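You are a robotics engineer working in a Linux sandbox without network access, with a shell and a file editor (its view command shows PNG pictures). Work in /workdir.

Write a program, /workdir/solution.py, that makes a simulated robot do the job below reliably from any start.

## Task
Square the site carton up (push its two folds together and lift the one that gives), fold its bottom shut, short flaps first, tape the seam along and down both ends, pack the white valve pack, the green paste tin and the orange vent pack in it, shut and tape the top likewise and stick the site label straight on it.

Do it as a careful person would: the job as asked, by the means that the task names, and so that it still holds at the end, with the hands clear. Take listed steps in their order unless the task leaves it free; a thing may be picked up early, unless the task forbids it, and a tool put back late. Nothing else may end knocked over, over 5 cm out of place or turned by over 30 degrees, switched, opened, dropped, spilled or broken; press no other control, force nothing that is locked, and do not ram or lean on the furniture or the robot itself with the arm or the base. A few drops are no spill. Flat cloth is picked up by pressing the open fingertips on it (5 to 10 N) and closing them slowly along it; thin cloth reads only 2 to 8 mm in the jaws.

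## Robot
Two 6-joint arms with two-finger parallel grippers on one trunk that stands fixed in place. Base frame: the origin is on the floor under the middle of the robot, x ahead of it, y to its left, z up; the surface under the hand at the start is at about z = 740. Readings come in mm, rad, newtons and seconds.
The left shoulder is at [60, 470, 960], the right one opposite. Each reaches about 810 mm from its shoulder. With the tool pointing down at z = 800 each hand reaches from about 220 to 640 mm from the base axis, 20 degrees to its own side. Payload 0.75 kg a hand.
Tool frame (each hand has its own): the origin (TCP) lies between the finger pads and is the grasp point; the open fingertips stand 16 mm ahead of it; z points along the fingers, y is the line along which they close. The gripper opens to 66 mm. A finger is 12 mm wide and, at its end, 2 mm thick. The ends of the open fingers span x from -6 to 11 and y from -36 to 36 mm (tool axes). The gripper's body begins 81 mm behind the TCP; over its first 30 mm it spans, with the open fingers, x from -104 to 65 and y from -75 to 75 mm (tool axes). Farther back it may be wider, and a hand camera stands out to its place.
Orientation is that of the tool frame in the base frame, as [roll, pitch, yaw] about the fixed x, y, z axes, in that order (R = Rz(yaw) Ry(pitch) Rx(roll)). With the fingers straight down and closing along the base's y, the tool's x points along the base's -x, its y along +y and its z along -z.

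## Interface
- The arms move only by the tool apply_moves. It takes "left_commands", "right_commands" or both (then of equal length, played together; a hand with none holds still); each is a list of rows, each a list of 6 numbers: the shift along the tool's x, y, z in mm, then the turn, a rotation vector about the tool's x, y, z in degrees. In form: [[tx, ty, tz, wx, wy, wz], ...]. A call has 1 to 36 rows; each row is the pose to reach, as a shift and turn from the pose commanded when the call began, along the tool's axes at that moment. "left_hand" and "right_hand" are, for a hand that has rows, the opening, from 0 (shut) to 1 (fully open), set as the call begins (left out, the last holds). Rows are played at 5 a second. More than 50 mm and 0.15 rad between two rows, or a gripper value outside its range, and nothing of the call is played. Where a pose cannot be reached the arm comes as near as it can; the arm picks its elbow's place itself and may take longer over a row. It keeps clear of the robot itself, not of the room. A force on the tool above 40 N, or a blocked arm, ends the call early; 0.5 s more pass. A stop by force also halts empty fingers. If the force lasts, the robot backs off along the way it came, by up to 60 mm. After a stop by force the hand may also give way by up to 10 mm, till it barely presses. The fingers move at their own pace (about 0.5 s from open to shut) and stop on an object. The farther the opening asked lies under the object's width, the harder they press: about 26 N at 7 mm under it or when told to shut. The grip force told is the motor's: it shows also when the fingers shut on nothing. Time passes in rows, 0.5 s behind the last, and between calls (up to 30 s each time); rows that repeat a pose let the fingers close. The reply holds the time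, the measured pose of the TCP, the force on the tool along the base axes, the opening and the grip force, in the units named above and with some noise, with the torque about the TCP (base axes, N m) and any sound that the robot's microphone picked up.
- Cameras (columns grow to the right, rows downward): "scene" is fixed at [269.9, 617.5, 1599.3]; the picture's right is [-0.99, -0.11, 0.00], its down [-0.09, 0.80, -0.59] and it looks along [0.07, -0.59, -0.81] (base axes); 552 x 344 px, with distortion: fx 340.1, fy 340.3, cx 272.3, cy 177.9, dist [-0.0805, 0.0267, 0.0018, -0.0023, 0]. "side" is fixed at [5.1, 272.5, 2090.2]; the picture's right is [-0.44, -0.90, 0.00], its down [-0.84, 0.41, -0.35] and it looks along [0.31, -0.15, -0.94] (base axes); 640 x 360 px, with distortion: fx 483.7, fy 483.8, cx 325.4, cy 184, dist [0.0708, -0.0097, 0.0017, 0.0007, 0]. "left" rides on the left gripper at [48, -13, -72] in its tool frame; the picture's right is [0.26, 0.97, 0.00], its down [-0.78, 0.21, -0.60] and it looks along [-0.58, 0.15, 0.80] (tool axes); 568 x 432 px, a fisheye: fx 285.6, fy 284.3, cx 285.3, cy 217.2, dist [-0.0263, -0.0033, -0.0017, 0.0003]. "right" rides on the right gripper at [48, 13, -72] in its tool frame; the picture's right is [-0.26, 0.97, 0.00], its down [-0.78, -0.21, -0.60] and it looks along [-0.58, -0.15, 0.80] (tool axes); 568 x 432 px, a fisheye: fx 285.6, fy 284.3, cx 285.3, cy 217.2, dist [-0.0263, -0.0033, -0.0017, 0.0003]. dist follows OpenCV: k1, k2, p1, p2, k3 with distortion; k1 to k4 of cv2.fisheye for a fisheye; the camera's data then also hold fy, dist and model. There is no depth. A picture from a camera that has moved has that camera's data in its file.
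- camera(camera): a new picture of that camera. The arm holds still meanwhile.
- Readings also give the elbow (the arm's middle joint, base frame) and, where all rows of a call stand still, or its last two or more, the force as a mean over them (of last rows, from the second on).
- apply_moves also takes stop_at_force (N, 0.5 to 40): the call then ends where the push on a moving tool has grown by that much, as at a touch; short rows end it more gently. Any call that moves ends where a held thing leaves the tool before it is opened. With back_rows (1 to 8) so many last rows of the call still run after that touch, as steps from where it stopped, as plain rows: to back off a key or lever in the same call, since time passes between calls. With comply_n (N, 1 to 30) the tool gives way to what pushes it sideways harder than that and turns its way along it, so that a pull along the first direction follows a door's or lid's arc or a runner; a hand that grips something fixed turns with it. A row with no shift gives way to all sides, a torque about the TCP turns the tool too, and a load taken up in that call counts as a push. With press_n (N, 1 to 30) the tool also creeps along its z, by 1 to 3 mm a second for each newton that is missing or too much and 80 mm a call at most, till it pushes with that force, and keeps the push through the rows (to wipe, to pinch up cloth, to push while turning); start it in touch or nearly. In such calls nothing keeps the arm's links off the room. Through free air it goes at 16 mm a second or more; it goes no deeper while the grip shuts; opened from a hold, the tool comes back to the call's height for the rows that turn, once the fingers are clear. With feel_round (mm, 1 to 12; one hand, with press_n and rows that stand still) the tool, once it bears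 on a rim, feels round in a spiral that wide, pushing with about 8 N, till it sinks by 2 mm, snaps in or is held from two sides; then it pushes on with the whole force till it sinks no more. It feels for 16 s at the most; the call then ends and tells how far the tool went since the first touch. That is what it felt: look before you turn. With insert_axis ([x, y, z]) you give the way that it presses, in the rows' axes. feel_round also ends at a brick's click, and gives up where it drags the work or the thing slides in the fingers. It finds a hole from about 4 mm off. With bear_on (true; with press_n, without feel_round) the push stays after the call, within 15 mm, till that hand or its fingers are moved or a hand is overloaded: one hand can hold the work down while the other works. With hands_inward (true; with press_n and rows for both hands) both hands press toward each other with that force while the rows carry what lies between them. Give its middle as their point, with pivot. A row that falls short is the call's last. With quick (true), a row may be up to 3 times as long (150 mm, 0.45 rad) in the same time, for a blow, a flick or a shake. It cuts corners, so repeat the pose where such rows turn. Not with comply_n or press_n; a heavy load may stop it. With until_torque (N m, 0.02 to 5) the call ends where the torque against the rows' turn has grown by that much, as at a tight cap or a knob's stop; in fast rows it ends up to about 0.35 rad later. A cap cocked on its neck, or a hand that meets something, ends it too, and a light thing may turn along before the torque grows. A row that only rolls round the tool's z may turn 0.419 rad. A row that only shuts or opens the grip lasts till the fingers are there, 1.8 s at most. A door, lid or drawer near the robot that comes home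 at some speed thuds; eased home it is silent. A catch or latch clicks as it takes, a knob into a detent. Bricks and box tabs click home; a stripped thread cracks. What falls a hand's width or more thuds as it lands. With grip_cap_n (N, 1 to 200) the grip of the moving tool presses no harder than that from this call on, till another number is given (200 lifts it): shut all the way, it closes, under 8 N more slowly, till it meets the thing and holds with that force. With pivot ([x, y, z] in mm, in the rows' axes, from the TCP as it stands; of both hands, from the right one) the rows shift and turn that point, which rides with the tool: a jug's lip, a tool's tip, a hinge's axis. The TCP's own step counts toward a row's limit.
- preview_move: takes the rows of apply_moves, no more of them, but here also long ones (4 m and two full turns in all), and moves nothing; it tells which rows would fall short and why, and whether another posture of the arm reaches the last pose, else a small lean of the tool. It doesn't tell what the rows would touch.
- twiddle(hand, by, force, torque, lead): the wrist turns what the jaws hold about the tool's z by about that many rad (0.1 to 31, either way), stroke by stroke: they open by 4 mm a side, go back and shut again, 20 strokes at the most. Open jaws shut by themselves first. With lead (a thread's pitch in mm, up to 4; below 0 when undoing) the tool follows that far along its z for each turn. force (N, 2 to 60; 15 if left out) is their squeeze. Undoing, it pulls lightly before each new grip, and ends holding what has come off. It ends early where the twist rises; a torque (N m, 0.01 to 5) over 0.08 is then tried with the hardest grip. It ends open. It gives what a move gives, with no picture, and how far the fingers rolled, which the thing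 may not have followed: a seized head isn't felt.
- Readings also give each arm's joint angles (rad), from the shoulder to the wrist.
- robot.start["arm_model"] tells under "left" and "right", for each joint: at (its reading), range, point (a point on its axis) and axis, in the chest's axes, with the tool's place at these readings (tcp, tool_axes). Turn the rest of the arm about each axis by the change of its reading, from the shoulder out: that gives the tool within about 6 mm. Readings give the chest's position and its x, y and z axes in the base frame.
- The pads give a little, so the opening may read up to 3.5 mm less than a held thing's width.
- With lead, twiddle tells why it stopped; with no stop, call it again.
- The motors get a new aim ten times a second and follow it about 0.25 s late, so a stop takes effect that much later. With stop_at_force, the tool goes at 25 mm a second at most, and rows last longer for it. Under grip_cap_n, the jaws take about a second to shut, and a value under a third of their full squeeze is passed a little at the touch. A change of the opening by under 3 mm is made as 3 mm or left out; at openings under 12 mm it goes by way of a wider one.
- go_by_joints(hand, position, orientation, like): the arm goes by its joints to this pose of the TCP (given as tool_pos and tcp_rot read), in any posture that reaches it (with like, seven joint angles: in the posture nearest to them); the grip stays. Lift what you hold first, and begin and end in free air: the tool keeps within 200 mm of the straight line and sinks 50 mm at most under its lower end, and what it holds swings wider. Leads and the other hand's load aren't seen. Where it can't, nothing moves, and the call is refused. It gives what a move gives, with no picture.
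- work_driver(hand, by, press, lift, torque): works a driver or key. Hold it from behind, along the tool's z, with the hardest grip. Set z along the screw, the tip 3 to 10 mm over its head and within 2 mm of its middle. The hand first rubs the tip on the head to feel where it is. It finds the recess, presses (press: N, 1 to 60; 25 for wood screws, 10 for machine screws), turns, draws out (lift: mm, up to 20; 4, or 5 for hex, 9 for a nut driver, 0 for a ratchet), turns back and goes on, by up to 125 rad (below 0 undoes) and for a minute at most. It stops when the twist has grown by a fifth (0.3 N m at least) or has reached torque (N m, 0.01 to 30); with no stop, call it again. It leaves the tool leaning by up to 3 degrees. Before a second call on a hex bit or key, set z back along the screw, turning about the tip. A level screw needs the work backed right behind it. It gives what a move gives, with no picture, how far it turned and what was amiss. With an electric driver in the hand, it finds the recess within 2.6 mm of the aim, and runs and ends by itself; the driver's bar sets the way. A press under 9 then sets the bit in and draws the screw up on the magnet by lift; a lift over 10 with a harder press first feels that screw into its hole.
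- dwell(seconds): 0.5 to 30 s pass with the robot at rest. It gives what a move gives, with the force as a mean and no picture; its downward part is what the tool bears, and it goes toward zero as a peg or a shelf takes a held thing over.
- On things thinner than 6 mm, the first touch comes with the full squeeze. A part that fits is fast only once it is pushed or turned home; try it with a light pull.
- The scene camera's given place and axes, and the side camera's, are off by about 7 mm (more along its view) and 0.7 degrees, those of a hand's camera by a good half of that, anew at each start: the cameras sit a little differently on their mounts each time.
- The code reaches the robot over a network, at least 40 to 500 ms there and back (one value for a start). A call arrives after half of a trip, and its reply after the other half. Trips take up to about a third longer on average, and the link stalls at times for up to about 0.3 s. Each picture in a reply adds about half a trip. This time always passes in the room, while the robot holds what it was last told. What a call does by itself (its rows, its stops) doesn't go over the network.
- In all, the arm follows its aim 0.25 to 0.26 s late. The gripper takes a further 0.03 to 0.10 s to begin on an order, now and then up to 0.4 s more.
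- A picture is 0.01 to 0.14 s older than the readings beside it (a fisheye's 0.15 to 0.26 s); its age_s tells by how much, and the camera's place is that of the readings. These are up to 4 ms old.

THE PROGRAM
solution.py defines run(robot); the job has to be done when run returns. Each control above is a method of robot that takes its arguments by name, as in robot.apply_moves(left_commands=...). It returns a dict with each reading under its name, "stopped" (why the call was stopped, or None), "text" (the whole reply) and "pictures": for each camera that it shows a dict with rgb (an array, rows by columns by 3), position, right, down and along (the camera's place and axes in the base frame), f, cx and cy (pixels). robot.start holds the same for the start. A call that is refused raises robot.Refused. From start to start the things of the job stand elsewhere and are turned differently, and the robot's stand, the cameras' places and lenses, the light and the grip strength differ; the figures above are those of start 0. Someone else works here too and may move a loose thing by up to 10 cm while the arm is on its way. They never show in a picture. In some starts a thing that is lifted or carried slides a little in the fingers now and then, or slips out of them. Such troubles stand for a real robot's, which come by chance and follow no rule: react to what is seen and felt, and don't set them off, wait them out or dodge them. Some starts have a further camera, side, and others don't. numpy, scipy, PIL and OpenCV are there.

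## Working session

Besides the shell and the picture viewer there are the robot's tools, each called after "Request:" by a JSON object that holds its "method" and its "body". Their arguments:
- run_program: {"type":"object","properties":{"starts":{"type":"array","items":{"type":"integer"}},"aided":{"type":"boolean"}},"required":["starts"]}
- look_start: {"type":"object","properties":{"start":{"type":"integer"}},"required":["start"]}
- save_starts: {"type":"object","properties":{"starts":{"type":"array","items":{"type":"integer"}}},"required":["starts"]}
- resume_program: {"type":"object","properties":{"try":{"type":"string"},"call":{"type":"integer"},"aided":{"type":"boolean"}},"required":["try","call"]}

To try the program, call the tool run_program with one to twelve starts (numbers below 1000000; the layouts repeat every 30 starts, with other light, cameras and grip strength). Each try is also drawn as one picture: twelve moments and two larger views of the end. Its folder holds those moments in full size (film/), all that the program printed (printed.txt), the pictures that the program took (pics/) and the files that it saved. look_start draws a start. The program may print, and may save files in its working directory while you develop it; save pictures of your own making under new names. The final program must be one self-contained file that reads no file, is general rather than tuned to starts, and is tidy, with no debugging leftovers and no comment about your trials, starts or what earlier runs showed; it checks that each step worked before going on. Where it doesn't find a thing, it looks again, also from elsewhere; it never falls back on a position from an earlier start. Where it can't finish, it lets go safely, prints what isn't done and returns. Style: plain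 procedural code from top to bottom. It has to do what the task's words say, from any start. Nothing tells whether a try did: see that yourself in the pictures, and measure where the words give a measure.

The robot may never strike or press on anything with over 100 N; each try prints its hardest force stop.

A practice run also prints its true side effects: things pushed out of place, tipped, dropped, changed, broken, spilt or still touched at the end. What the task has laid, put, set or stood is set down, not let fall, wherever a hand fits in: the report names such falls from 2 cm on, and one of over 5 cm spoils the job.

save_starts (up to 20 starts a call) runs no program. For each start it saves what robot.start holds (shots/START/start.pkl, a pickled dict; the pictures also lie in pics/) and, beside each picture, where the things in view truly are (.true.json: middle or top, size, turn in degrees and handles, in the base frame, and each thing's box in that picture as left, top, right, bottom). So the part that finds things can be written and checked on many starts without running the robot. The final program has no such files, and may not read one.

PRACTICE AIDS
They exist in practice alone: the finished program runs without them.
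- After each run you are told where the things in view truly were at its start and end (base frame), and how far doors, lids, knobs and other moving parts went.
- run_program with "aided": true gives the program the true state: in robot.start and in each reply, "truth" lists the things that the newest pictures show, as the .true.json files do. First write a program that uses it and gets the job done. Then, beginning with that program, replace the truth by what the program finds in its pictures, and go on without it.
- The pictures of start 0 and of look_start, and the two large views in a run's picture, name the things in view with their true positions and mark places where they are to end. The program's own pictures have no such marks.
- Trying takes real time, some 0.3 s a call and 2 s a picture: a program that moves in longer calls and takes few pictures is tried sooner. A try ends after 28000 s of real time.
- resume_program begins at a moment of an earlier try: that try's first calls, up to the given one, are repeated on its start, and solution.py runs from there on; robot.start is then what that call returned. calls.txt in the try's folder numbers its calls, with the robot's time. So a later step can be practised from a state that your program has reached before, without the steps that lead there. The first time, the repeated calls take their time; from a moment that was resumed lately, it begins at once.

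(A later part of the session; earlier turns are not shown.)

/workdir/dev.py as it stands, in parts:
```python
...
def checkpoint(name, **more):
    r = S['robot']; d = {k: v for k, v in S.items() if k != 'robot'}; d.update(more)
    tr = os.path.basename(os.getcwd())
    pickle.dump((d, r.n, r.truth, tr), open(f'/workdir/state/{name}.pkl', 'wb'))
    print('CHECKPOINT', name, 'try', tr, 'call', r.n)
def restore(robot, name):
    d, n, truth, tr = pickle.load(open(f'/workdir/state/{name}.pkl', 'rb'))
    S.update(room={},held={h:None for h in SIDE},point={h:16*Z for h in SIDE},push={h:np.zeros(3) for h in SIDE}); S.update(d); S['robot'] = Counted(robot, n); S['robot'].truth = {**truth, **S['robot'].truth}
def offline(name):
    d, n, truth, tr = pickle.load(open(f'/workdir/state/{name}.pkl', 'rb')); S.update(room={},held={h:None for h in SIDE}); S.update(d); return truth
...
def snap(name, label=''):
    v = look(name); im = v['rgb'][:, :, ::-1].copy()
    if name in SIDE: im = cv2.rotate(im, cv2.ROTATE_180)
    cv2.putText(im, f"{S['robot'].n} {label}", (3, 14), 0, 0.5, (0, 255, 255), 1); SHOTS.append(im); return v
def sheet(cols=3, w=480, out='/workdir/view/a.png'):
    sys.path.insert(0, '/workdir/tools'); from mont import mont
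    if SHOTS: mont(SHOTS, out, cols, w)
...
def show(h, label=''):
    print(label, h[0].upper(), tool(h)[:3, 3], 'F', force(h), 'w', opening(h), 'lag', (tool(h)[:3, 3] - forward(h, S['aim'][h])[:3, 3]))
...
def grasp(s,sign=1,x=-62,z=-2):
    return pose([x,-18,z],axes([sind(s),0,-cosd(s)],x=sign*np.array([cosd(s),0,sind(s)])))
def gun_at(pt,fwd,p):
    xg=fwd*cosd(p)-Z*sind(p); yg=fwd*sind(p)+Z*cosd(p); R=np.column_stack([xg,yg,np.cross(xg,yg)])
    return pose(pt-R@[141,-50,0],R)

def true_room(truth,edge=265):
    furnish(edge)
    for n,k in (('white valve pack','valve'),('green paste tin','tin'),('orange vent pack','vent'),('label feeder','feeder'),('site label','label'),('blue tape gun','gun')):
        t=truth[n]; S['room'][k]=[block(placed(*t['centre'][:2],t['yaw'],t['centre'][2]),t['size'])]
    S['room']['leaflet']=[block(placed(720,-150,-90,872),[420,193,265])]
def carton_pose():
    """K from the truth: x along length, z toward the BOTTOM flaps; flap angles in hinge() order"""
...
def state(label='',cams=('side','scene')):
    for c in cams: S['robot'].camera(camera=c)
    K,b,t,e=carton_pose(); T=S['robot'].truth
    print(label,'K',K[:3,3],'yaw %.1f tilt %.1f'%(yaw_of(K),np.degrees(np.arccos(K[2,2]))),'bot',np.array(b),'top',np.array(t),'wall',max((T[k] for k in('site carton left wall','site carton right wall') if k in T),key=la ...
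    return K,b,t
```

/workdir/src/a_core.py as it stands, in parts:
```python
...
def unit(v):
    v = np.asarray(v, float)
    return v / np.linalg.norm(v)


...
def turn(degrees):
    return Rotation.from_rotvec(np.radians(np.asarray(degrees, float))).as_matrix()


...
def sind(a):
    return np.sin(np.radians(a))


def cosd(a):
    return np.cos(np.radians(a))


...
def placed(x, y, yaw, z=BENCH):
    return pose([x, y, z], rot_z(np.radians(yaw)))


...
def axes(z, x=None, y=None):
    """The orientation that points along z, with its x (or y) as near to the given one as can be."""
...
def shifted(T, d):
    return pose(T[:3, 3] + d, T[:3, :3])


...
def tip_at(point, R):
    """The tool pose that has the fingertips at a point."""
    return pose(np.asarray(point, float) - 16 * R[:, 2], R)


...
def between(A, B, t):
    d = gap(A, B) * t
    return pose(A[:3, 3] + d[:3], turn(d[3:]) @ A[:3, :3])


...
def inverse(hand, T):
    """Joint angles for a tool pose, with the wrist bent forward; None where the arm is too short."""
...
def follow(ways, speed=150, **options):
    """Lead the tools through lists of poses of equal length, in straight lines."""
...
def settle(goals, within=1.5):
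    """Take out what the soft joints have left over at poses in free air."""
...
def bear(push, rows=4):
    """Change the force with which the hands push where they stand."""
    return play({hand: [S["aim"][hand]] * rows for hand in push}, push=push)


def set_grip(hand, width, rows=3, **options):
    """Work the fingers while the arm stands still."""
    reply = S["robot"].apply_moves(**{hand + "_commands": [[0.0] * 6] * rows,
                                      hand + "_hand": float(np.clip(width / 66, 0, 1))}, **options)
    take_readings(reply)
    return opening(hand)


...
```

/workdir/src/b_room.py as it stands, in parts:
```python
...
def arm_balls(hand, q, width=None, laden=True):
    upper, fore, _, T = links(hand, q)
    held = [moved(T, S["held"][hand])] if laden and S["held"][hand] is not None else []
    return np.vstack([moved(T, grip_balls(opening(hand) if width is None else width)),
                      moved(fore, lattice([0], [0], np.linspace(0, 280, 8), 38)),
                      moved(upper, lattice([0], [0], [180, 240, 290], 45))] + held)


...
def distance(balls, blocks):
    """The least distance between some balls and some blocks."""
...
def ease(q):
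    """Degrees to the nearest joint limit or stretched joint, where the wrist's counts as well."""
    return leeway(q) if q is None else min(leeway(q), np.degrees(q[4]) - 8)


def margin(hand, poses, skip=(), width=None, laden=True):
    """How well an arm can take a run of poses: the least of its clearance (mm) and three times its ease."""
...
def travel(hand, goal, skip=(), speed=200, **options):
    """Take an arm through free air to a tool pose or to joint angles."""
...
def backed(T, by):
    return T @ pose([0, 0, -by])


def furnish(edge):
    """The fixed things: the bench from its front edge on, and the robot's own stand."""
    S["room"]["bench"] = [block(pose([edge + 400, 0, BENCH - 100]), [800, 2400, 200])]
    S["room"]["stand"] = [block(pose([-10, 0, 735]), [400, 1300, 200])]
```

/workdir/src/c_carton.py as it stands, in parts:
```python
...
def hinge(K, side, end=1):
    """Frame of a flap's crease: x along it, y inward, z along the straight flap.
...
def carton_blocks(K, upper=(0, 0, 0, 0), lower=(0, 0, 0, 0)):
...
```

Request:
{"method": "resume_program", "body": {"try": "014_start4", "call": 124, "aided": true}}

```text
start 4: the program ran to its end; ended at 254 s after 13 calls; force stops 0; side effects: none; picture: runs/022_start4/film.png
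truly, at the start (base frame, mm): site carton middle [415.0, -75.0, 742.0], turned -90.0 degrees; white valve pack middle [558.0, 272.0, 759.0], turned -89.0 degrees; site carton inside top [370.0, -75.0, 818.0], turned -90.0 degrees; green paste tin middle [315.0, 92.0, 758.0], turned 2.0 degrees; orange vent pack middle [402.0, 265.0, 756.0], turned -163.0 degrees; site label middle [530.0, 150.0, 815.0], turned -90.0 degrees; label feeder middle [556.0, 150.0, 777.0], turned -90.0 degrees; site carton left bottom flap middle [330.0, -40.0, 748.0], turned to 0.0 degrees (shut 90.0, open 0.0); site carton front bottom flap middle [326.0, -75.0, 742.0], turned to 0.0 degrees (shut 90.0, open 0.0); site carton back bottom flap middle [326.0, -225.0, 751.0], turned to 0.0 degrees (shut 90.0, open 0.0); site carton left wall middle [415.0, -40.0, 748.0], turned to 2.0 degrees (shut 90.0, open 0.0); site carton right bottom flap middle [330.0, -260.0, 744.0], turned to -0.0 degrees (shut 90.0, open 0.0); site carton back wall middle [415.0, -225.0, 751.0], turned to 178.0 degrees (shut 90.0, open 0.0); site carton right wall middle [415.0, -260.0, 744.0], turned to 2.0 degrees (shut 90.0, open 0.0); site carton left top flap middle [500.0, -40.0, 748.0], turned to 0.0 degrees (shut 90.0, open 0.0); site carton front top flap middle [504.0, -75.0, 742.0], turned to 0.0 degrees (shut 90.0, open 0.0)
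truly, at the end (base frame, mm): site carton middle [407.0, -35.0, 742.0], turned -89.0 degrees; white valve pack middle [558.0, 272.0, 759.0], turned -89.0 degrees; green paste tin middle [315.0, 125.0, 758.0], turned 9.0 degrees; orange vent pack middle [402.0, 265.0, 756.0], turned -163.0 degrees; site label middle [530.0, 151.0, 815.0], turned -91.0 degrees; site carton back wall middle [407.0, -32.0, 895.0], turned to 88.8 degrees (shut 90.0, open 0.0); site carton back top flap middle [495.0, -31.0, 900.0], turned to -7.4 degrees (shut 90.0, open 0.0); site carton right wall middle [408.0, -146.0, 819.0], turned to 91.2 degrees (shut 90.0, open 0.0); site carton right top flap middle [493.0, -144.0, 819.0], turned to 0.4 degrees (shut 90.0, open 0.0); site carton left bottom flap middle [321.0, 76.0, 819.0], turned to 1.3 degrees (shut 90.0, open 0.0); site carton back bottom flap middle [318.0, -33.0, 895.0], turned to 0.1 degrees (shut 90.0, open 0.0); site carton left wall middle [406.0, 78.0, 819.0], turned to 91.2 degrees (shut 90.0, open 0.0); site carton right bottom flap middle [323.0, -146.0, 819.0], turned to 0.2 degrees (shut 90.0, open 0.0); site carton left top flap middle [490.0, 71.0, 819.0], turned to 12.0 degrees (shut 90.0, open 0.0); site carton front top flap middle [496.0, -34.0, 742.0], turned to 1.1 degrees (shut 90.0, open 0.0); site carton front bottom flap middle [318.0, -36.0, 742.0], turned to 1.1 degrees (shut 90.0, open 0.0)
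truly, parts that move: site carton left bottom flap turns from 90 (shut) to 0 (open) degrees: 0 at the start, 0 to 1.3 on the way, 1.3 at the end; site carton front bottom flap turns from 90 (shut) to 0 (open) degrees: 0 at the start, 0 to 1.1 on the way, 1.1 at the end; site carton back bottom flap turns from 90 (shut) to 0 (open) degrees: 0 at the start, 0 to 0.1 on the way, 0.1 at the end; site carton left wall turns from 90 (shut) to 0 (open) degrees: 2 at the start, 2 to 91.2 on the way, 91.2 at the end; site carton right bottom flap turns from 90 (shut) to 0 (open) degrees: -0 at the start, -0 to 0.2 on the way, 0.2 at the end; site carton back wall turns from 90 (shut) to 0 (open) degrees: 178 at the start, 88.8 to 178 on the way, 88.8 at the end; site carton right wall turns from 90 (shut) to 0 (open) degrees: 2 at the start, 2 to 91.2 on the way, 91.2 at the end; site carton left top flap turns from 90 (shut) to 0 (open) degrees: 0 at the start, 0 to 12 on the way, 12 at the end
down over slab 23 [ 110. -100.  845.] model gap [-5] right hand would fall short: row 26, 27, 28, 29, 30, 31, 32, 33, 34, 35, 36 (row 26: the arm would meet the robot's body; short by 7.0 mm and 0.0 rad;
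down toward front 27 [ 195. -100.  790.] model gap [-14] right hand would fall short: row 30, 31, 32, 33, 34, 35, 36 (row 30: the arm would meet the robot's body; short by 8.0 mm and 0.0 rad; no clear postur
down toward front x out 24 [ 210. -100.  790.] model gap [-13] right hand would fall short: row 27, 28, 29, 30, 31, 32, 33, 34, 35, 36 (row 27: the arm would meet the robot's body; short by 5.0 mm and 0.0 rad; no 
flat cam down 300 23 [ 300. -100.  870.] model gap [-3] right hand would fall short: row 26, 27, 28, 29, 30, 31, 32, 33, 34, 35, 36 (row 26: the arm would meet the robot's body; short by 5.0 mm and 0.0 rad;
flat cam down 370 26 [ 370. -100.  855.] model gap [-18] right hand would fall short: row 29, 30, 31, 32, 33, 34, 35, 36 (row 29: the arm would meet the robot's body; short by 6.0 mm and 0.0 rad; no clear po
flat cam down 420 None  model gap  every row is in reach
flat rail vertical 300 -1 [ 300. -100.  820.] model gap [-53] right hand would fall short: row 2, 3, 4, 5, 6, 7, 8, 9, 10, 11, 12, 13, 14, 15, 16, 17, 18, 19, 20, 21, 22, 23, 24, 25, 26, 27, 28, 29, 30, 31, 32, 3
flat rail vertical 370 -1 [ 370. -100.  820.] model gap [-53] right hand would fall short: row 2, 3, 4, 5, 6, 7, 8, 9, 10, 11, 12, 13, 14, 15, 16, 17, 18, 19, 20, 21, 22, 23, 24, 25, 26, 27, 28, 29, 30, 31, 32, 3
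flat rail vertical 420 -1 [ 420. -100.  820.] model gap [-13] right hand would fall short: row 2, 3, 4, 5, 6, 7, 8, 9, 10, 11, 12, 13, 14, 15, 16, 17, 18, 19, 20, 21, 22, 23, 24, 25, 26, 27, 28, 29, 30, 31, 32, 3
flat rail vertical2 300 23 [ 300. -100.  870.] model gap [-3] right hand would fall short: row 26, 27, 28, 29, 30, 31, 32, 33, 34, 35, 36 (row 26: the arm would meet the robot's body; short by 6.0 mm and 0.0 rad;
flat rail vertical2 370 26 [ 370. -100.  855.] model gap [-18] right hand would fall short: row 29, 30, 31, 32, 33, 34, 35, 36 (row 29: the arm would meet the robot's body; short by 6.0 mm and 0.0 rad; no clear po
flat rail vertical2 420 None  model gap  every row is in reach
near own base 30 [ 230. -470.  770.] model gap [1] right hand would fall short: row 33, 34, 35, 36 (row 33: the arm would meet the robot's body; short by 3.0 mm and 0.0 rad; no clear posture reaches th
```

```bash
cd /workdir && cat > exp.py <<'E'
from dev import *
import types
tr=offline('ov4'); S['robot']=types.SimpleNamespace(truth=tr,n=124); true_room(tr)
K,b,t,e=carton_pose(); H=hinge(K,1)
for hand in SIDE:
  for x1,y1,yaw in ((405,-100,-30),(390,-130,-30),(390,-130,-60),(390,-130,-90),(390,-40,-30),(390,-40,-90)):
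    K1=placed(x1,y1,yaw,BENCH+STILTS)
    way=[shifted(between(K,K1,t),[0,0,h]) for t,h in((0,0),(0,30),(.25,65),(.5,60),(.75,45),(1,20),(1,0))]
    res=[]
    for u in (-60,-30,0,30,60):
      for a in (-30,-15,0,15,30):
        for sg in (1,-1):
            P=H@tip_at([u,0,-12],axes([sind(a),0,-cosd(a)],y=sg*Y))
            res.append((round(margin(hand,[backed(P,100)]+[W@inv(K)@P for W in way]+[backed(K1@inv(K)@P,100)],width=20)),u,a,sg))
    print(hand,x1,y1,yaw,sorted(res)[::-1][:4])
print(H.round(2))
E
python3 exp.py
```

```text
left 405 -100 -30 [(-14, -30, -30, 1), (-14, -30, -30, -1), (-15, 60, -15, 1), (-15, 60, -15, -1)]
left 390 -130 -30 [(-14, -30, -30, 1), (-14, -30, -30, -1), (-15, 60, -15, 1), (-15, 60, -15, -1)]
left 390 -130 -60 [(-15, 60, -15, -1), (-15, 60, -30, -1), (-15, 30, -30, -1), (-15, 0, -30, -1)]
left 390 -130 -90 [(-320, 60, 30, 1), (-320, 60, 30, -1), (-320, 60, 15, 1), (-320, 60, 15, -1)]
left 390 -40 -30 [(-14, -30, -30, 1), (-14, -30, -30, -1), (-14, -60, -30, 1), (-14, -60, -30, -1)]
left 390 -40 -90 [(-15, 60, -30, -1), (-15, 30, -30, -1), (-15, 0, -30, -1), (-50, 60, -30, 1)]
right 405 -100 -30 [(-320, 60, 30, 1), (-320, 60, 30, -1), (-320, 60, 15, 1), (-320, 60, 15, -1)]
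right 390 -130 -30 [(-14, -30, -30, 1), (-14, -60, -15, 1), (-14, -60, -30, 1), (-15, 60, 0, 1)]
right 390 -130 -60 [(-14, 30, 15, 1), (-14, 0, 15, 1), (-14, -30, 15, 1), (-14, -30, 0, 1)]
right 390 -130 -90 [(-13, 60, 30, 1), (-13, 30, 30, 1), (-13, 0, 30, 1), (-13, -30, 30, 1)]
right 390 -40 -30 [(-320, 60, 30, 1), (-320, 60, 30, -1), (-320, 60, 15, 1), (-320, 60, 15, -1)]
right 390 -40 -90 [(-12, -60, 30, 1), (-13, 60, 30, 1), (-13, 30, 30, 1), (-13, 0, 30, 1)]
[[ -0.   -0.   -1.  355.8]
 [  1.   -0.   -0.  -33.5]
 [ -0.   -1.    0.  895.5]
 [  0.    0.    0.    1. ]]
```

```bash
cd /workdir && cat > exp.py <<'E'
from dev import *
tr=offline('ov4'); furnish(265)
def m(c,d,s,top):
    g=grasp(s,x=-55,z=-4); f=np.array([cosd(d),sind(d),0])
    P=[gun_at(np.r_[c,top+h]+f*u,f,p)@g for u,h,p in((150,-55,85),(126,-55,85),(126,12,85),(60,12,75),(0,12,65),(-60,12,55),(-126,12,45),(-126,-55,45),(-130,-55,70))]
    return margin('right',P,width=22)
for s in (25,35,45,52):
    print('s',s,' columns d=-75..30; cells min over both heights')
    for x in (380,430):
        for y in (-40,-100,-160,-220):
            print('  ',x,y,' '.join('%4d'%max(-99,min(m((x,y),d,s,t) for t in(920,846))) for d in range(-75,46,15)))
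E
python3 exp.py
```

```text
s 25  columns d=-75..30; cells min over both heights
   380 -40  -99  -99  -54  -57  -50  -61  -99  -99  -99
   380 -100  -99  -64  -50  -50  -58  -50  -54  -99  -99
   380 -160   19  -65  -68  -55  -73  -50  -50  -99  -99
   380 -220  -59  -50  -50  -52  -59  -61  -50  -62  -99
   430 -40  -99  -99  -50  -50  -72  -99  -99  -99  -99
   430 -100  -99  -65  -63  -59  -62  -65  -99  -99  -99
   430 -160    5  -54  -61  -54  -57  -50  -99  -99  -99
   430 -220  -68  -50  -50  -50  -50  -50  -99  -99  -99
s 35  columns d=-75..30; cells min over both heights
   380 -40  -99  -99  -50   27    8  -69  -99  -99  -99
   380 -100  -99  -99   10   25  -50  -58  -99  -99  -99
   380 -160  -99  -66   22   18  -53  -50  -50  -99  -99
   380 -220  -60   10   20    8  -72  -50   10  -99  -99
   430 -40  -99  -99   13   35  -55  -99  -99  -99  -99
   430 -100  -99  -99   23   19  -65  -99  -99  -99  -99
   430 -160  -99  -57   20    6  -63  -50  -99  -99  -99
   430 -220  -66   16   24  -50  -61  -65  -99  -99  -99
s 45  columns d=-75..30; cells min over both heights
   380 -40  -99  -99  -99   65   35  -99  -99  -99  -99
   380 -100  -99  -99   42   66   36  -50  -99  -99  -99
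   380 -160  -99   26   49   63   29  -50  -99  -99  -99
   380 -220    5   34   63   54   26  -50   16  -99  -99
   430 -40  -99  -99  -99   39  -99  -99  -99  -99  -99
   430 -100  -99  -99   45   57   21  -99  -99  -99  -99
   430 -160  -99   20   60   53   15  -99  -99  -99  -99
   430 -220  -99   40   63   43  -50  -50  -99  -99  -99
s 52  columns d=-75..30; cells min over both heights
   380 -40  -99  -99  -99   48   12  -99  -99  -99  -99
   380 -100  -99  -99   23   66   41  -99  -99  -99  -99
   380 -160  -99  -99   66   78   56  -50  -99  -99  -99
   380 -220  -99   53   81   85   56  -50    7  -99  -99
   430 -40  -99  -99  -99   16  -99  -99  -99  -99  -99
   430 -100  -99  -99   22   41  -99  -99  -99  -99  -99
   430 -160  -99  -99   65   55   23  -99  -99  -99  -99
   430 -220  -99   49   83   64   37  -99  -99  -99  -99
```

```bash
cd /workdir
cat > solution.py <<'E'
import sys; sys.path.insert(0,'/workdir')
from dev import *
def run(robot):
    restore(robot,'ov4'); true_room(S['robot'].truth)
    K,b,t=state('start'); S['room']['carton']=carton_blocks(K,b,t)
    K1=placed(395,-150,-40,BENCH+STILTS)
    way=[shifted(between(K,K1,t),[0,0,h]) for t,h in((0,0),(0,35),(.25,70),(.5,65),(.75,50),(1,20),(1,1))]
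    T={};N={}
    for hand,side in (('right',0),('left',2)):
        res=[]; H=hinge(K,side); n=N[hand]=H[:3,1]
        for tilt in (10,20,30,40,48):
          for az in range(0,360,15):
            d=H[:3,:3]@[sind(tilt)*cosd(az),cosd(tilt),sind(tilt)*sind(az)]; y=unit(np.cross(n,d))
            if abs(y@H[:3,0])<0.6: continue
            for sg in (1,-1):
              P=tip_at(at(H,[0,-BOARD/2-1,-47]),axes(d,y=sg*y))
              res.append((min(margin(hand,[W@inv(K)@P for W in way],width=66,skip=['carton']),40+9*margin(hand,[P],width=66)),tilt,az,P))
        m,a,b,T[hand]=max(res,key=lambda r:r[0]); print(hand,m,a,b)
        if m<5: return
    for hand in T: travel(hand,shifted(T[hand],-25*N[hand]),grip={hand:66})
    settle({h:shifted(T[h],-25*N[h]) for h in T})
    P=lambda W,f:{h:W[:3,:3]@K[:3,:3].T@N[h]*f for h in T}
    follow({h:[T[h]] for h in T},25,push=P(K,0)); bear(P(K,14),8); state('squeezed'); snap('scene')
    for k,W in enumerate(way[1:]):
        follow({h:[W@inv(K)@T[h]] for h in T},70 if k<5 else 25,push=P(W,14))
        if k in (0,2,4,5): state(k); snap('scene'); show('left'); show('right')
    bear(P(K1,0)); follow({h:[shifted(K1@inv(K)@T[h],-P(K1,30)[h])] for h in T},40)
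    K,b,t=state('standing'); snap('scene')
    checkpoint('up4')
    sheet(3,500)
E
```

```text
(no output)
```

Request:
{"method": "resume_program", "body": {"try": "014_start4", "call": 124, "aided": true}}

```text
start 4: the program ran to its end; ended at 251 s after 2 calls; force stops 0; side effects: none; picture: runs/023_start4/film.png
truly, at the start (base frame, mm): site carton middle [415.0, -75.0, 742.0], turned -90.0 degrees; white valve pack middle [558.0, 272.0, 759.0], turned -89.0 degrees; site carton inside top [370.0, -75.0, 818.0], turned -90.0 degrees; green paste tin middle [315.0, 92.0, 758.0], turned 2.0 degrees; orange vent pack middle [402.0, 265.0, 756.0], turned -163.0 degrees; site label middle [530.0, 150.0, 815.0], turned -90.0 degrees; label feeder middle [556.0, 150.0, 777.0], turned -90.0 degrees; site carton left bottom flap middle [330.0, -40.0, 748.0], turned to 0.0 degrees (shut 90.0, open 0.0); site carton front bottom flap middle [326.0, -75.0, 742.0], turned to 0.0 degrees (shut 90.0, open 0.0); site carton back bottom flap middle [326.0, -225.0, 751.0], turned to 0.0 degrees (shut 90.0, open 0.0); site carton left wall middle [415.0, -40.0, 748.0], turned to 2.0 degrees (shut 90.0, open 0.0); site carton right bottom flap middle [330.0, -260.0, 744.0], turned to -0.0 degrees (shut 90.0, open 0.0); site carton back wall middle [415.0, -225.0, 751.0], turned to 178.0 degrees (shut 90.0, open 0.0); site carton right wall middle [415.0, -260.0, 744.0], turned to 2.0 degrees (shut 90.0, open 0.0); site carton left top flap middle [500.0, -40.0, 748.0], turned to 0.0 degrees (shut 90.0, open 0.0); site carton front top flap middle [504.0, -75.0, 742.0], turned to 0.0 degrees (shut 90.0, open 0.0)
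truly, at the end (base frame, mm): site carton middle [407.0, -35.0, 742.0], turned -89.0 degrees; white valve pack middle [558.0, 272.0, 759.0], turned -89.0 degrees; green paste tin middle [315.0, 125.0, 758.0], turned 9.0 degrees; orange vent pack middle [402.0, 265.0, 756.0], turned -163.0 degrees; site label middle [530.0, 151.0, 815.0], turned -91.0 degrees; site carton back wall middle [407.0, -32.0, 895.0], turned to 88.8 degrees (shut 90.0, open 0.0); site carton back top flap middle [495.0, -31.0, 900.0], turned to -7.4 degrees (shut 90.0, open 0.0); site carton right wall middle [408.0, -146.0, 819.0], turned to 91.2 degrees (shut 90.0, open 0.0); site carton right top flap middle [493.0, -144.0, 819.0], turned to 0.4 degrees (shut 90.0, open 0.0); site carton left bottom flap middle [321.0, 76.0, 819.0], turned to 1.3 degrees (shut 90.0, open 0.0); site carton back bottom flap middle [318.0, -33.0, 895.0], turned to 0.1 degrees (shut 90.0, open 0.0); site carton left wall middle [406.0, 78.0, 819.0], turned to 91.2 degrees (shut 90.0, open 0.0); site carton right bottom flap middle [323.0, -146.0, 819.0], turned to 0.2 degrees (shut 90.0, open 0.0); site carton left top flap middle [490.0, 71.0, 819.0], turned to 12.0 degrees (shut 90.0, open 0.0); site carton front top flap middle [496.0, -34.0, 742.0], turned to 1.1 degrees (shut 90.0, open 0.0); site carton front bottom flap middle [318.0, -36.0, 742.0], turned to 1.1 degrees (shut 90.0, open 0.0)
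truly, parts that move: site carton left bottom flap turns from 90 (shut) to 0 (open) degrees: 0 at the start, 0 to 1.3 on the way, 1.3 at the end; site carton front bottom flap turns from 90 (shut) to 0 (open) degrees: 0 at the start, 0 to 1.1 on the way, 1.1 at the end; site carton back bottom flap turns from 90 (shut) to 0 (open) degrees: 0 at the start, 0 to 0.1 on the way, 0.1 at the end; site carton left wall turns from 90 (shut) to 0 (open) degrees: 2 at the start, 2 to 91.2 on the way, 91.2 at the end; site carton right bottom flap turns from 90 (shut) to 0 (open) degrees: -0 at the start, -0 to 0.2 on the way, 0.2 at the end; site carton back wall turns from 90 (shut) to 0 (open) degrees: 178 at the start, 88.8 to 178 on the way, 88.8 at the end; site carton right wall turns from 90 (shut) to 0 (open) degrees: 2 at the start, 2 to 91.2 on the way, 91.2 at the end; site carton left top flap turns from 90 (shut) to 0 (open) degrees: 0 at the start, 0 to 12 on the way, 12 at the end
start K [406.8 -33.6 818.7] yaw -89.4 tilt 90.0 bot [0.2 0.1 1.3 1.1] top [ 0.4 -7.4 12.   1.1] wall 91.2 err 2 
right -25.587300554956876 40 270
```

```bash
cd /workdir && cat >> dev.py <<'E'
def why(hand,poses,skip=(),width=None):
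    out=[]
    for T in poses:
        q=inverse(hand,T)
        if q is None: out.append('far'); continue
        b=arm_balls(hand,q,width); d={n:distance(b,bl) for n,bl in S['room'].items() if n not in skip}
        j=np.argmin(np.minimum(q-LOW,HIGH-q)); d[f'ease(q{j+1},q3={np.degrees(q[2]):.0f},q5={np.degrees(q[4]):.0f})']=3*ease(q); n=min(d,key=d.get); out.append(f'{n}:{d[n]:.0f}')
    return ' '.join(out)
def off(name):
    import types
    d,n,truth,tr=pickle.load(open(f'/workdir/state/{name}.pkl','rb')); offline(name); S['robot']=types.SimpleNamespace(truth=truth,n=n); return truth
E
cat > exp.py <<'E'
from dev import *
true_room(off('ov4')); K,b,t,e=carton_pose(); S['room']['carton']=carton_blocks(K,b,t)
for K1 in (placed(395,-150,-40,BENCH+STILTS),placed(395,-150,-50,BENCH+STILTS),placed(395,-150,-60,BENCH+STILTS),placed(380,-190,-40,BENCH+STILTS)):
    way=[shifted(between(K,K1,t),[0,0,h]) for t,h in((0,0),(0,35),(.25,70),(.5,65),(.75,50),(1,20),(1,1))]
    for hand,side in (('right',0),('left',2)):
        res=[]; H=hinge(K,side); n=H[:3,1]
        for tilt in (10,20,30,40,48):
          for az in range(0,360,15):
            d=H[:3,:3]@[sind(tilt)*cosd(az),cosd(tilt),sind(tilt)*sind(az)]; y=unit(np.cross(n,d))
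            for sg in (1,-1):
              P=tip_at(at(H,[0,-BOARD/2-1,-47]),axes(d,y=sg*y))
              res.append((margin(hand,[W@inv(K)@P for W in way],width=66,skip=['carton']),tilt,az,P,abs(y@H[:3,0]),d))
        for lock in (0,.45):
            m,a,b,P,l,d=max((r for r in res if r[4]>=lock),key=lambda r:r[0]); print(hand,round(m),a,b,round(l,2),d.round(2),why(hand,[W@inv(K)@P for W in way],['carton'],66))
E
python3 exp.py
```

```text
right -12 40 285 0.97 [0.6 0.8 0.2] bench:-12 bench:23 bench:121 leaflet:92 leaflet:35 leaflet:-9 leaflet:-9
right -12 40 285 0.97 [0.6 0.8 0.2] bench:-12 bench:23 bench:121 leaflet:92 leaflet:35 leaflet:-9 leaflet:-9
left 38 48 345 0.26 [ 0.2 -0.7 -0.7] label:38 ease(q5,q3=111,q5=25):50 ease(q5,q3=108,q5=34):78 ease(q5,q3=108,q5=39):94 tin:84 stand:62 stand:54
left 23 48 330 0.5 [ 0.4 -0.7 -0.6] ease(q5,q3=118,q5=19):34 ease(q5,q3=118,q5=16):23 ease(q5,q3=114,q5=19):34 ease(q5,q3=111,q5=24):49 stand:59 stand:44 stand:26
right 5 40 270 1.0 [ 0.6  0.8 -0. ] bench:5 ease(q4,q3=136,q5=85):28 ease(q3,q3=134,q5=47):118 leaflet:110 leaflet:62 leaflet:15 leaflet:9
right 5 40 270 1.0 [ 0.6  0.8 -0. ] bench:5 ease(q4,q3=136,q5=85):28 ease(q3,q3=134,q5=47):118 leaflet:110 leaflet:62 leaflet:15 leaflet:9
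left 38 48 345 0.26 [ 0.2 -0.7 -0.7] label:38 ease(q5,q3=111,q5=25):50 ease(q5,q3=105,q5=37):87 label:96 tin:95 tin:73 tin:59
left 29 40 330 0.5 [ 0.3 -0.8 -0.6] vent:29 ease(q5,q3=120,q5=28):59 ease(q5,q3=115,q5=28):59 ease(q5,q3=112,q5=32):71 stand:65 stand:43 stand:29
right 19 40 255 0.97 [ 0.6  0.8 -0.2] bench:22 ease(q4,q3=137,q5=69):35 ease(q5,q3=132,q5=38):90 ease(q5,q3=115,q5=49):123 leaflet:86 leaflet:23 leaflet:19
right 19 40 255 0.97 [ 0.6  0.8 -0.2] bench:22 ease(q4,q3=137,q5=69):35 ease(q5,q3=132,q5=38):90 ease(q5,q3=115,q5=49):123 leaflet:86 leaflet:23 leaflet:19
left 38 48 345 0.26 [ 0.2 -0.7 -0.7] label:38 ease(q5,q3=111,q5=25):50 label:96 label:93 label:83 tin:74 tin:60
left 29 40 330 0.5 [ 0.3 -0.8 -0.6] vent:29 ease(q5,q3=120,q5=28):59 ease(q5,q3=113,q5=29):63 ease(q5,q3=107,q5=36):84 tin:89 stand:73 stand:65
right -3 10 285 0.97 [0.2 1.  0. ] bench:-0 bench:35 leaflet:81 leaflet:38 leaflet:10 leaflet:-3 leaflet:-3
right -3 10 285 0.97 [0.2 1.  0. ] bench:-0 bench:35 leaflet:81 leaflet:38 leaflet:10 leaflet:-3 leaflet:-3
left 38 48 345 0.26 [ 0.2 -0.7 -0.7] label:38 ease(q5,q3=111,q5=25):50 ease(q5,q3=107,q5=33):75 ease(q5,q3=106,q5=37):87 stand:90 stand:50 stand:40
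left 23 48 330 0.5 [ 0.4 -0.7 -0.6] ease(q5,q3=118,q5=19):34 ease(q5,q3=118,q5=16):23 ease(q5,q3=113,q5=18):30 ease(q5,q3=109,q5=22):42 stand:51 stand:43 stand:24
```

```bash
cd /workdir && sed -i 's/K1=placed(395,-150,-40,/K1=placed(395,-150,-60,/; s/if abs(y@H\[:3,0\])<0.6/if abs(y@H[:3,0])<0.45/' solution.py
```

```text
(no output)
```

Request:
{"method": "resume_program", "body": {"try": "014_start4", "call": 124, "aided": true}}

```text
start 4: the program ran to its end; ended at 298 s after 36 calls; force stops 0; side effects: site carton left is still touched; picture: runs/024_start4/film.png
truly, at the start (base frame, mm): site carton middle [415.0, -75.0, 742.0], turned -90.0 degrees; white valve pack middle [558.0, 272.0, 759.0], turned -89.0 degrees; site carton inside top [370.0, -75.0, 818.0], turned -90.0 degrees; green paste tin middle [315.0, 92.0, 758.0], turned 2.0 degrees; orange vent pack middle [402.0, 265.0, 756.0], turned -163.0 degrees; site label middle [530.0, 150.0, 815.0], turned -90.0 degrees; label feeder middle [556.0, 150.0, 777.0], turned -90.0 degrees; site carton left bottom flap middle [330.0, -40.0, 748.0], turned to 0.0 degrees (shut 90.0, open 0.0); site carton front bottom flap middle [326.0, -75.0, 742.0], turned to 0.0 degrees (shut 90.0, open 0.0); site carton back bottom flap middle [326.0, -225.0, 751.0], turned to 0.0 degrees (shut 90.0, open 0.0); site carton left wall middle [415.0, -40.0, 748.0], turned to 2.0 degrees (shut 90.0, open 0.0); site carton right bottom flap middle [330.0, -260.0, 744.0], turned to -0.0 degrees (shut 90.0, open 0.0); site carton back wall middle [415.0, -225.0, 751.0], turned to 178.0 degrees (shut 90.0, open 0.0); site carton right wall middle [415.0, -260.0, 744.0], turned to 2.0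 degrees (shut 90.0, open 0.0); site carton left top flap middle [500.0, -40.0, 748.0], turned to 0.0 degrees (shut 90.0, open 0.0); site carton front top flap middle [504.0, -75.0, 742.0], turned to 0.0 degrees (shut 90.0, open 0.0)
truly, at the end (base frame, mm): site carton middle [337.0, -8.0, 743.0], turned -66.0 degrees; white valve pack middle [558.0, 272.0, 759.0], turned -89.0 degrees; site carton inside top [295.0, -27.0, 819.0], turned -66.0 degrees; green paste tin middle [313.0, 130.0, 758.0], turned 9.0 degrees; orange vent pack middle [402.0, 265.0, 756.0], turned -163.0 degrees; site label middle [530.0, 151.0, 815.0], turned -91.0 degrees; site carton left wall middle [316.0, 37.0, 790.0], turned to 35.9 degrees (shut 90.0, open 0.0); site carton left bottom flap middle [238.0, 2.0, 788.0], turned to 0.5 degrees (shut 90.0, open 0.0); site carton back wall middle [385.0, -120.0, 834.0], turned to 144.1 degrees (shut 90.0, open 0.0); site carton left top flap middle [394.0, 70.0, 789.0], turned to 4.5 degrees (shut 90.0, open 0.0); site carton front bottom flap middle [256.0, -45.0, 742.0], turned to 1.2 degrees (shut 90.0, open 0.0); site carton back bottom flap middle [304.0, -156.0, 833.0], turned to 0.1 degrees (shut 90.0, open 0.0); site carton back top flap middle [466.0, -83.0, 840.0], turned to -7.0 degrees (shut 90.0, open 0.0); site carton front top flap middle [418.0, 28.0, 743.0], turned to -2.1 degrees (shut 90.0, open 0.0); site carton right wall middle [407.0, -165.0, 787.0], turned to 35.9 degrees (shut 90.0, open 0.0); site carton right top flap middle [484.0, -130.0, 788.0], turned to 0.2 degrees (shut 90.0, open 0.0)
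truly, parts that move: site carton left bottom flap turns from 90 (shut) to 0 (open) degrees: 0 at the start, 0 to 1.3 on the way, 0.5 at the end; site carton front bottom flap turns from 90 (shut) to 0 (open) degrees: 0 at the start, 0 to 1.2 on the way, 1.2 at the end; site carton back bottom flap turns from 90 (shut) to 0 (open) degrees: 0 at the start, 0 to 0.1 on the way, 0.1 at the end; site carton left wall turns from 90 (shut) to 0 (open) degrees: 2 at the start, 2 to 91.2 on the way, 35.9 at the end; site carton right bottom flap turns from 90 (shut) to 0 (open) degrees: -0 at the start, -0 to 0.2 on the way, 0.1 at the end; site carton back wall turns from 90 (shut) to 0 (open) degrees: 178 at the start, 88.8 to 178 on the way, 144.1 at the end; site carton right wall turns from 90 (shut) to 0 (open) degrees: 2 at the start, 2 to 91.2 on the way, 35.9 at the end; site carton left top flap turns from 90 (shut) to 0 (open) degrees: 0 at the start, 0 to 12 on the way, 4.5 at the end
start K [406.8 -33.6 818.7] yaw -89.4 tilt 90.0 bot [0.2 0.1 1.3 1.1] top [ 0.4 -7.4 12.   1.1] wall 91.2 err 2 
right 19.460733051551472 40 255
left 28.40011322251371 40 330
squeezed K [408.6 -30.9 818.4] yaw -88.6 tilt 90.0 bot [0.2 0.1 1.3 1.1] top [ 0.4 -7.4 12.   1.1] wall 89.9 err 1 
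0 K [408.6 -33.6 839.3] yaw -88.8 tilt 90.0 bot [0.2 0.1 1.3 1.1] top [ 0.4 -7.4 12.   1.1] wall 77.1 err 14 
 L [401.6  93.6 861.9] F [ 4.3  9.  -6.3] w 65.9 lag [1.4 0.5 0.2]
 R [ 403.1 -164.   862. ] F [  5.2 -11.7  -6.5] w 65.9 lag [ 4.9 -3.5  4.8]
2 K [402.1 -58.7 870. ] yaw -85.6 tilt 90.4 bot [0.2 0.1 1.2 1. ] top [ 0.4 -7.3  7.2  1.1] wall 44.9 err 48 
 L [364.3  19.6 917.1] F [-3.6  5.4  6. ] w 65.9 lag [ -5.4 -11.8  13.4]
 R [ 406.3 -185.8  930.5] F [-6.9 -3.1 -0.3] w 65.9 lag [-22.8  27.9  -0.1]
4 K [379.7 -81.8 835.5] yaw -65.0 tilt 91.2 bot [0.2 0.1 0.9 0.7] top [ 0.4 -7.3  5.9 -3.8] wall 30.6 err 44 
 L [351.2 -35.1 903.8] F [-3.9  6.5  4.7] w 65.9 lag [11.9  0.7 11.6]
 R [ 440.8 -223.5  900.3] F [-11.   -4.1   0.7] w 65.9 lag [-19.9  34.9   3.3]
5 K [378.6 -84.8 821. ] yaw -68.4 tilt 86.9 bot [0.2 0.1 0.7 0.6] top [ 0.4 -7.3  4.4 -3.8] wall 21.6 err 62 
 L [350.  -37.4 885.6] F [-3.5  5.1  4.7] w 65.5 lag [10.6 -1.6 12.5]
 R [ 441.7 -225.   880.7] F [ 1.3 -2.6  2.4] w 65.9 lag [-19.   33.4   2.8]
standing K [362.7 -66.3 788.8] yaw -64.3 tilt 90.8 bot [0.1 0.1 0.5 1.2] top [ 0.2 -7.   4.5 -2.1] wall 35.9 err 40 
CHECKPOINT up4 try 024_start4 call 160
```

View /workdir/view/a.png

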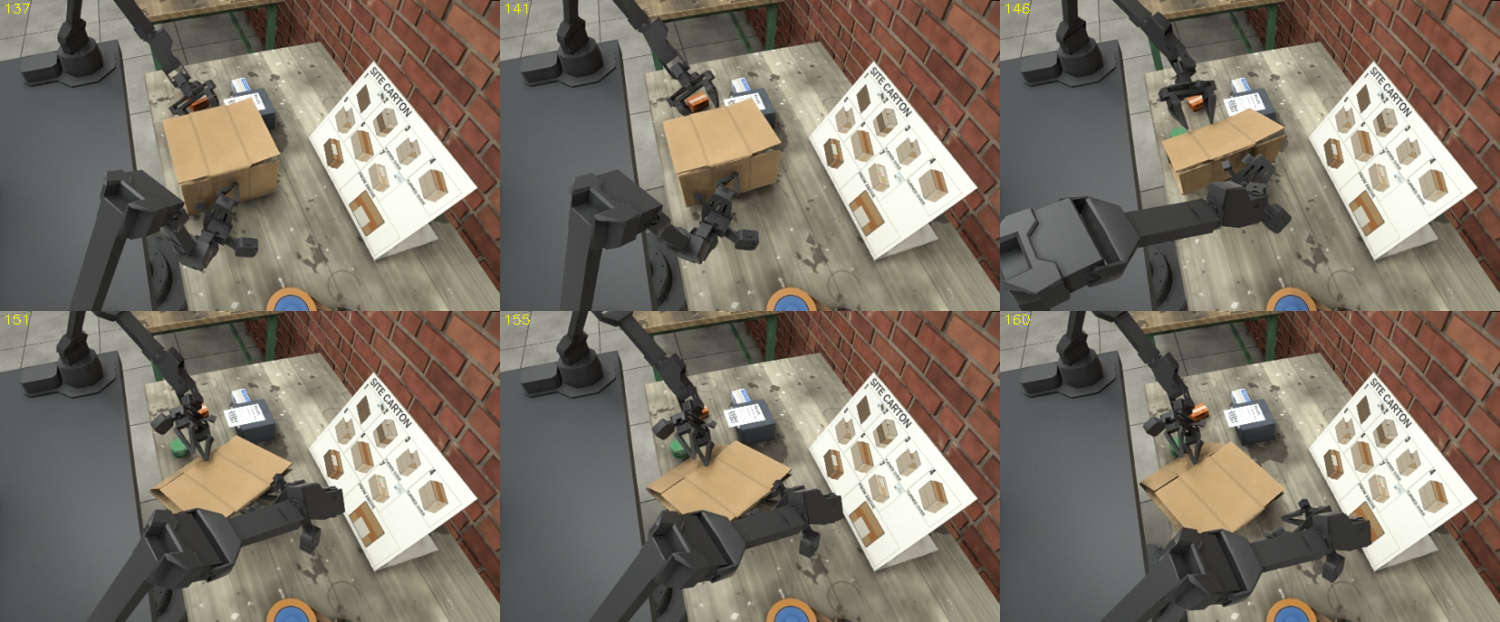

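```bash
cd /workdir
cat > plan1.py <<'E'
from dev import *
def plan_up(K,K1,hand='right'):
    H=hinge(K,1); res=[]
    way=[shifted(between(K,K1,t),[0,0,h]) for t,h in((0,0),(0,25),(.25,60),(.5,55),(.75,40),(1,15),(1,0))]
    for u in (-60,-30,0,30,60):
      for a in (-30,-20,-10,0,10,20):
        for sg in (1,-1):
          for pitch in (0,20):
            def at_depth(dp,tl):
                R=turn(-tl*X)@axes([sind(a),0,-cosd(a)],y=sg*Y)
                return H@tip_at([u-(88-dp)*np.tan(np.radians(a)),0,FLAP-dp],R)
            entry=[at_depth(dp,tl*pitch) for dp,tl in((-20,1),(20,.8),(50,.35),(88,0))]; P=entry[-1]
            carry=[W@inv(K)@P for W in way]+[backed(K1@inv(K)@P,105)]
            m=min(margin(hand,entry+carry,skip=['carton'],width=36),10+margin(hand,entry,width=36)*3)
            res.append((m-abs(a)/3-abs(u)/10-pitch/5,u,a,sg,pitch,entry,carry))
    return max(res,key=lambda r:r[0])
if __name__=='__main__':
    true_room(off('ov4')); K,b,t,e=carton_pose(); S['room']['carton']=carton_blocks(K,b,t)
    for K1 in (placed(390,-150,-35,BENCH+STILTS),placed(390,-170,-35,BENCH+STILTS)):
        r=plan_up(K,K1); print(r[:5],why('right',r[5]+r[6],['carton'],36))
E
python3 plan1.py
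```

```text
(np.float64(-33.39065626739466), 0, 0, 1, 0) stand:-14 stand:-3 stand:23 stand:23 stand:23 stand:48 ease(q2,q3=104,q5=55):122 ease(q5,q3=96,q5=43):105 ease(q2,q3=78,q5=59):83 ease(q2,q3=54,q5=87):47 ease(q2,q3=57,q5=84):51 ease(q5,q3=30,q5=107):10
(np.float64(-33.39065626739466), 0, 0, 1, 0) stand:-14 stand:-3 stand:23 stand:23 stand:23 stand:48 ease(q2,q3=105,q5=55):123 ease(q5,q3=98,q5=42):102 ease(q2,q3=82,q5=58):89 ease(q2,q3=61,q5=84):57 ease(q2,q3=63,q5=81):60 ease(q5,q3=41,q5=102):27
```

```bash
cd /workdir && sed -i 's/turn(-tl\*X)@/turn(tl*X)@/' plan1.py && python3 plan1.py && cat > solution.py <<'E'
import sys; sys.path.insert(0,'/workdir')
from plan1 import *
def run(robot):
    restore(robot,'ov4'); true_room(S['robot'].truth); hand='right'
    K,b,t=state('start'); S['room']['carton']=carton_blocks(K,b,t)
    r=plan_up(K,placed(390,-165,-35,BENCH+STILTS)); entry,carry=r[5:]
    travel(hand,entry[0],grip={hand:36}); settle({hand:entry[0]}); follow({hand:entry[1:]},50); settle({hand:entry[-1]}); snap('right')
    print(set_grip(hand,0,4)); state('pinched')
    for k,W in enumerate(carry[1:-1]):
        follow({hand:[W]},90 if k<5 else 25)
        if k in (0,2,4,5): state(k); snap('scene'); show('right')
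    set_grip(hand,30); follow({hand:[carry[-1]]},60)
    K,b,t=state('standing'); snap('scene')
    checkpoint('up4')
    sheet(3,500)
E
```

```text
(np.float64(-4.080765432892482), 0, -10, 1, 20) stand:23 stand:15 stand:21 stand:22 stand:22 stand:47 ease(q2,q3=96,q5=67):109 ease(q2,q3=91,q5=55):102 ease(q2,q3=77,q5=63):81 ease(q2,q3=57,q5=84):51 ease(q2,q3=59,q5=82):54 ease(q5,q3=37,q5=102):22
(np.float64(-4.080765432892482), 0, -10, 1, 20) stand:23 stand:15 stand:21 stand:22 stand:22 stand:47 ease(q2,q3=97,q5=66):111 ease(q2,q3=93,q5=54):106 ease(q2,q3=81,q5=61):87 ease(q2,q3=64,q5=81):61 ease(q2,q3=66,q5=79):64 ease(q5,q3=47,q5=98):36
```

Request:
{"method": "resume_program", "body": {"try": "014_start4", "call": 124, "aided": true}}

```text
start 4: the program ran to its end; ended at 294 s after 38 calls; force stops 0; side effects: none; picture: runs/025_start4/film.png
truly, at the start (base frame, mm): site carton middle [415.0, -75.0, 742.0], turned -90.0 degrees; white valve pack middle [558.0, 272.0, 759.0], turned -89.0 degrees; site carton inside top [370.0, -75.0, 818.0], turned -90.0 degrees; green paste tin middle [315.0, 92.0, 758.0], turned 2.0 degrees; orange vent pack middle [402.0, 265.0, 756.0], turned -163.0 degrees; site label middle [530.0, 150.0, 815.0], turned -90.0 degrees; label feeder middle [556.0, 150.0, 777.0], turned -90.0 degrees; site carton left bottom flap middle [330.0, -40.0, 748.0], turned to 0.0 degrees (shut 90.0, open 0.0); site carton front bottom flap middle [326.0, -75.0, 742.0], turned to 0.0 degrees (shut 90.0, open 0.0); site carton back bottom flap middle [326.0, -225.0, 751.0], turned to 0.0 degrees (shut 90.0, open 0.0); site carton left wall middle [415.0, -40.0, 748.0], turned to 2.0 degrees (shut 90.0, open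 0.0); site carton right bottom flap middle [330.0, -260.0, 744.0], turned to -0.0 degrees (shut 90.0, open 0.0); site carton back wall middle [415.0, -225.0, 751.0], turned to 178.0 degrees (shut 90.0, open 0.0); site carton right wall middle [415.0, -260.0, 744.0], turned to 2.0 degrees (shut 90.0, open 0.0); site carton left top flap middle [500.0, -40.0, 748.0], turned to 0.0 degrees (shut 90.0, open 0.0); site carton front top flap middle [504.0, -75.0, 742.0], turned to 0.0 degrees (shut 90.0, open 0.0)
truly, at the end (base frame, mm): site carton middle [355.0, -230.0, 866.0], turned -34.0 degrees; white valve pack middle [558.0, 272.0, 759.0], turned -89.0 degrees; site carton inside top [399.0, -167.0, 911.0], turned -34.0 degrees; green paste tin middle [315.0, 125.0, 758.0], turned 9.0 degrees; orange vent pack middle [402.0, 265.0, 756.0], turned -163.0 degrees; site label middle [530.0, 151.0, 815.0], turned -91.0 degrees; site carton back bottom flap middle [444.0, -106.0, 955.0], turned to 1.2 degrees (shut 90.0, open 0.0); site carton left bottom flap middle [308.0, -105.0, 951.0], turned to 1.3 degrees (shut 90.0, open 0.0); site carton back wall middle [445.0, -105.0, 866.0], turned to 91.3 degrees (shut 90.0, open 0.0); site carton front bottom flap middle [356.0, -230.0, 955.0], turned to 1.1 degrees (shut 90.0, open 0.0); site carton right bottom flap middle [492.0, -231.0, 951.0], turned to 0.2 degrees (shut 90.0, open 0.0); site carton left wall middle [308.0, -105.0, 866.0], turned to 88.7 degrees (shut 90.0, open 0.0); site carton right wall middle [492.0, -231.0, 866.0], turned to 88.7 degrees (shut 90.0, open 0.0); site carton back top flap middle [447.0, -102.0, 778.0], turned to -6.9 degrees (shut 90.0, open 0.0); site carton left top flap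 middle [314.0, -109.0, 782.0], turned to 12.1 degrees (shut 90.0, open 0.0); label feeder middle [556.0, 151.0, 777.0], turned -91.0 degrees
truly, parts that move: site carton left bottom flap turns from 90 (shut) to 0 (open) degrees: 0 at the start, 0 to 1.3 on the way, 1.3 at the end; site carton front bottom flap turns from 90 (shut) to 0 (open) degrees: 0 at the start, 0 to 1.1 on the way, 1.1 at the end; site carton back bottom flap turns from 90 (shut) to 0 (open) degrees: 0 at the start, 0 to 2.1 on the way, 1.2 at the end; site carton left wall turns from 90 (shut) to 0 (open) degrees: 2 at the start, 2 to 100.6 on the way, 88.7 at the end; site carton right bottom flap turns from 90 (shut) to 0 (open) degrees: -0 at the start, -0 to 0.2 on the way, 0.2 at the end; site carton back wall turns from 90 (shut) to 0 (open) degrees: 178 at the start, 79.4 to 178 on the way, 91.3 at the end; site carton right wall turns from 90 (shut) to 0 (open) degrees: 2 at the start, 2 to 100.6 on the way, 88.7 at the end; site carton left top flap turns from 90 (shut) to 0 (open) degrees: 0 at the start, 0 to 12.7 on the way, 12.1 at the end
start K [406.8 -33.6 818.7] yaw -89.4 tilt 90.0 bot [0.2 0.1 1.3 1.1] top [ 0.4 -7.4 12.   1.1] wall 91.2 err 2 
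2.6
pinched K [411.6 -34.4 818.4] yaw -91.1 tilt 90.0 bot [0.2 0.3 1.3 1.1] top [ 0.4 -7.4 12.   1.1] wall 89.9 err 1 
0 K [412.9 -37.7 838.1] yaw -91.7 tilt 89.9 bot [0.2 0.3 1.3 1.1] top [ 0.4 -7.4 12.   1.1] wall 89.2 err 1 
 R [354.  -33.1 914.8] F [ 0.5  9.1 -7.6] w 2.6 lag [0. 0. 0.]
2 K [405.9 -94.3 900.4] yaw -65.5 tilt 48.9 bot [0.2 0.3 1.3 1.1] top [ 0.4 -7.4 12.   1.1] wall 86.6 err 3 
 R [402.8 -74.2 992.6] F [ 0.1  2.4 -3.4] w 3.0 lag [0. 0. 0.]
4 K [ 397.6 -169.5  878.6] yaw -34.0 tilt 2.4 bot [0.2 1.4 1.3 1.1] top [ 0.4 -7.4 12.1  1.1] wall 88.7 err 1 
 R [ 431.3 -104.3  933. ] F [ -8.3 -10.3  -4.2] w 2.6 lag [0. 0. 0.]
5 K [ 399.9 -164.2  869.1] yaw -33.7 tilt 1.7 bot [0.2 2.1 1.3 1.1] top [ 0.4 -6.3 12.1  1.1] wall 88.1 err 2 
 R [ 433.9 -100.1  924.5] F [ 6.7  6.5 11.9] w 2.6 lag [0. 0. 0.]
standing K [ 400.1 -167.9  866.2] yaw -34.7 tilt 0.1 bot [0.2 1.2 1.3 1.1] top [ 0.4 -6.9 12.1  1.1] wall 88.7 err 1 
CHECKPOINT up4 try 025_start4 call 162
```

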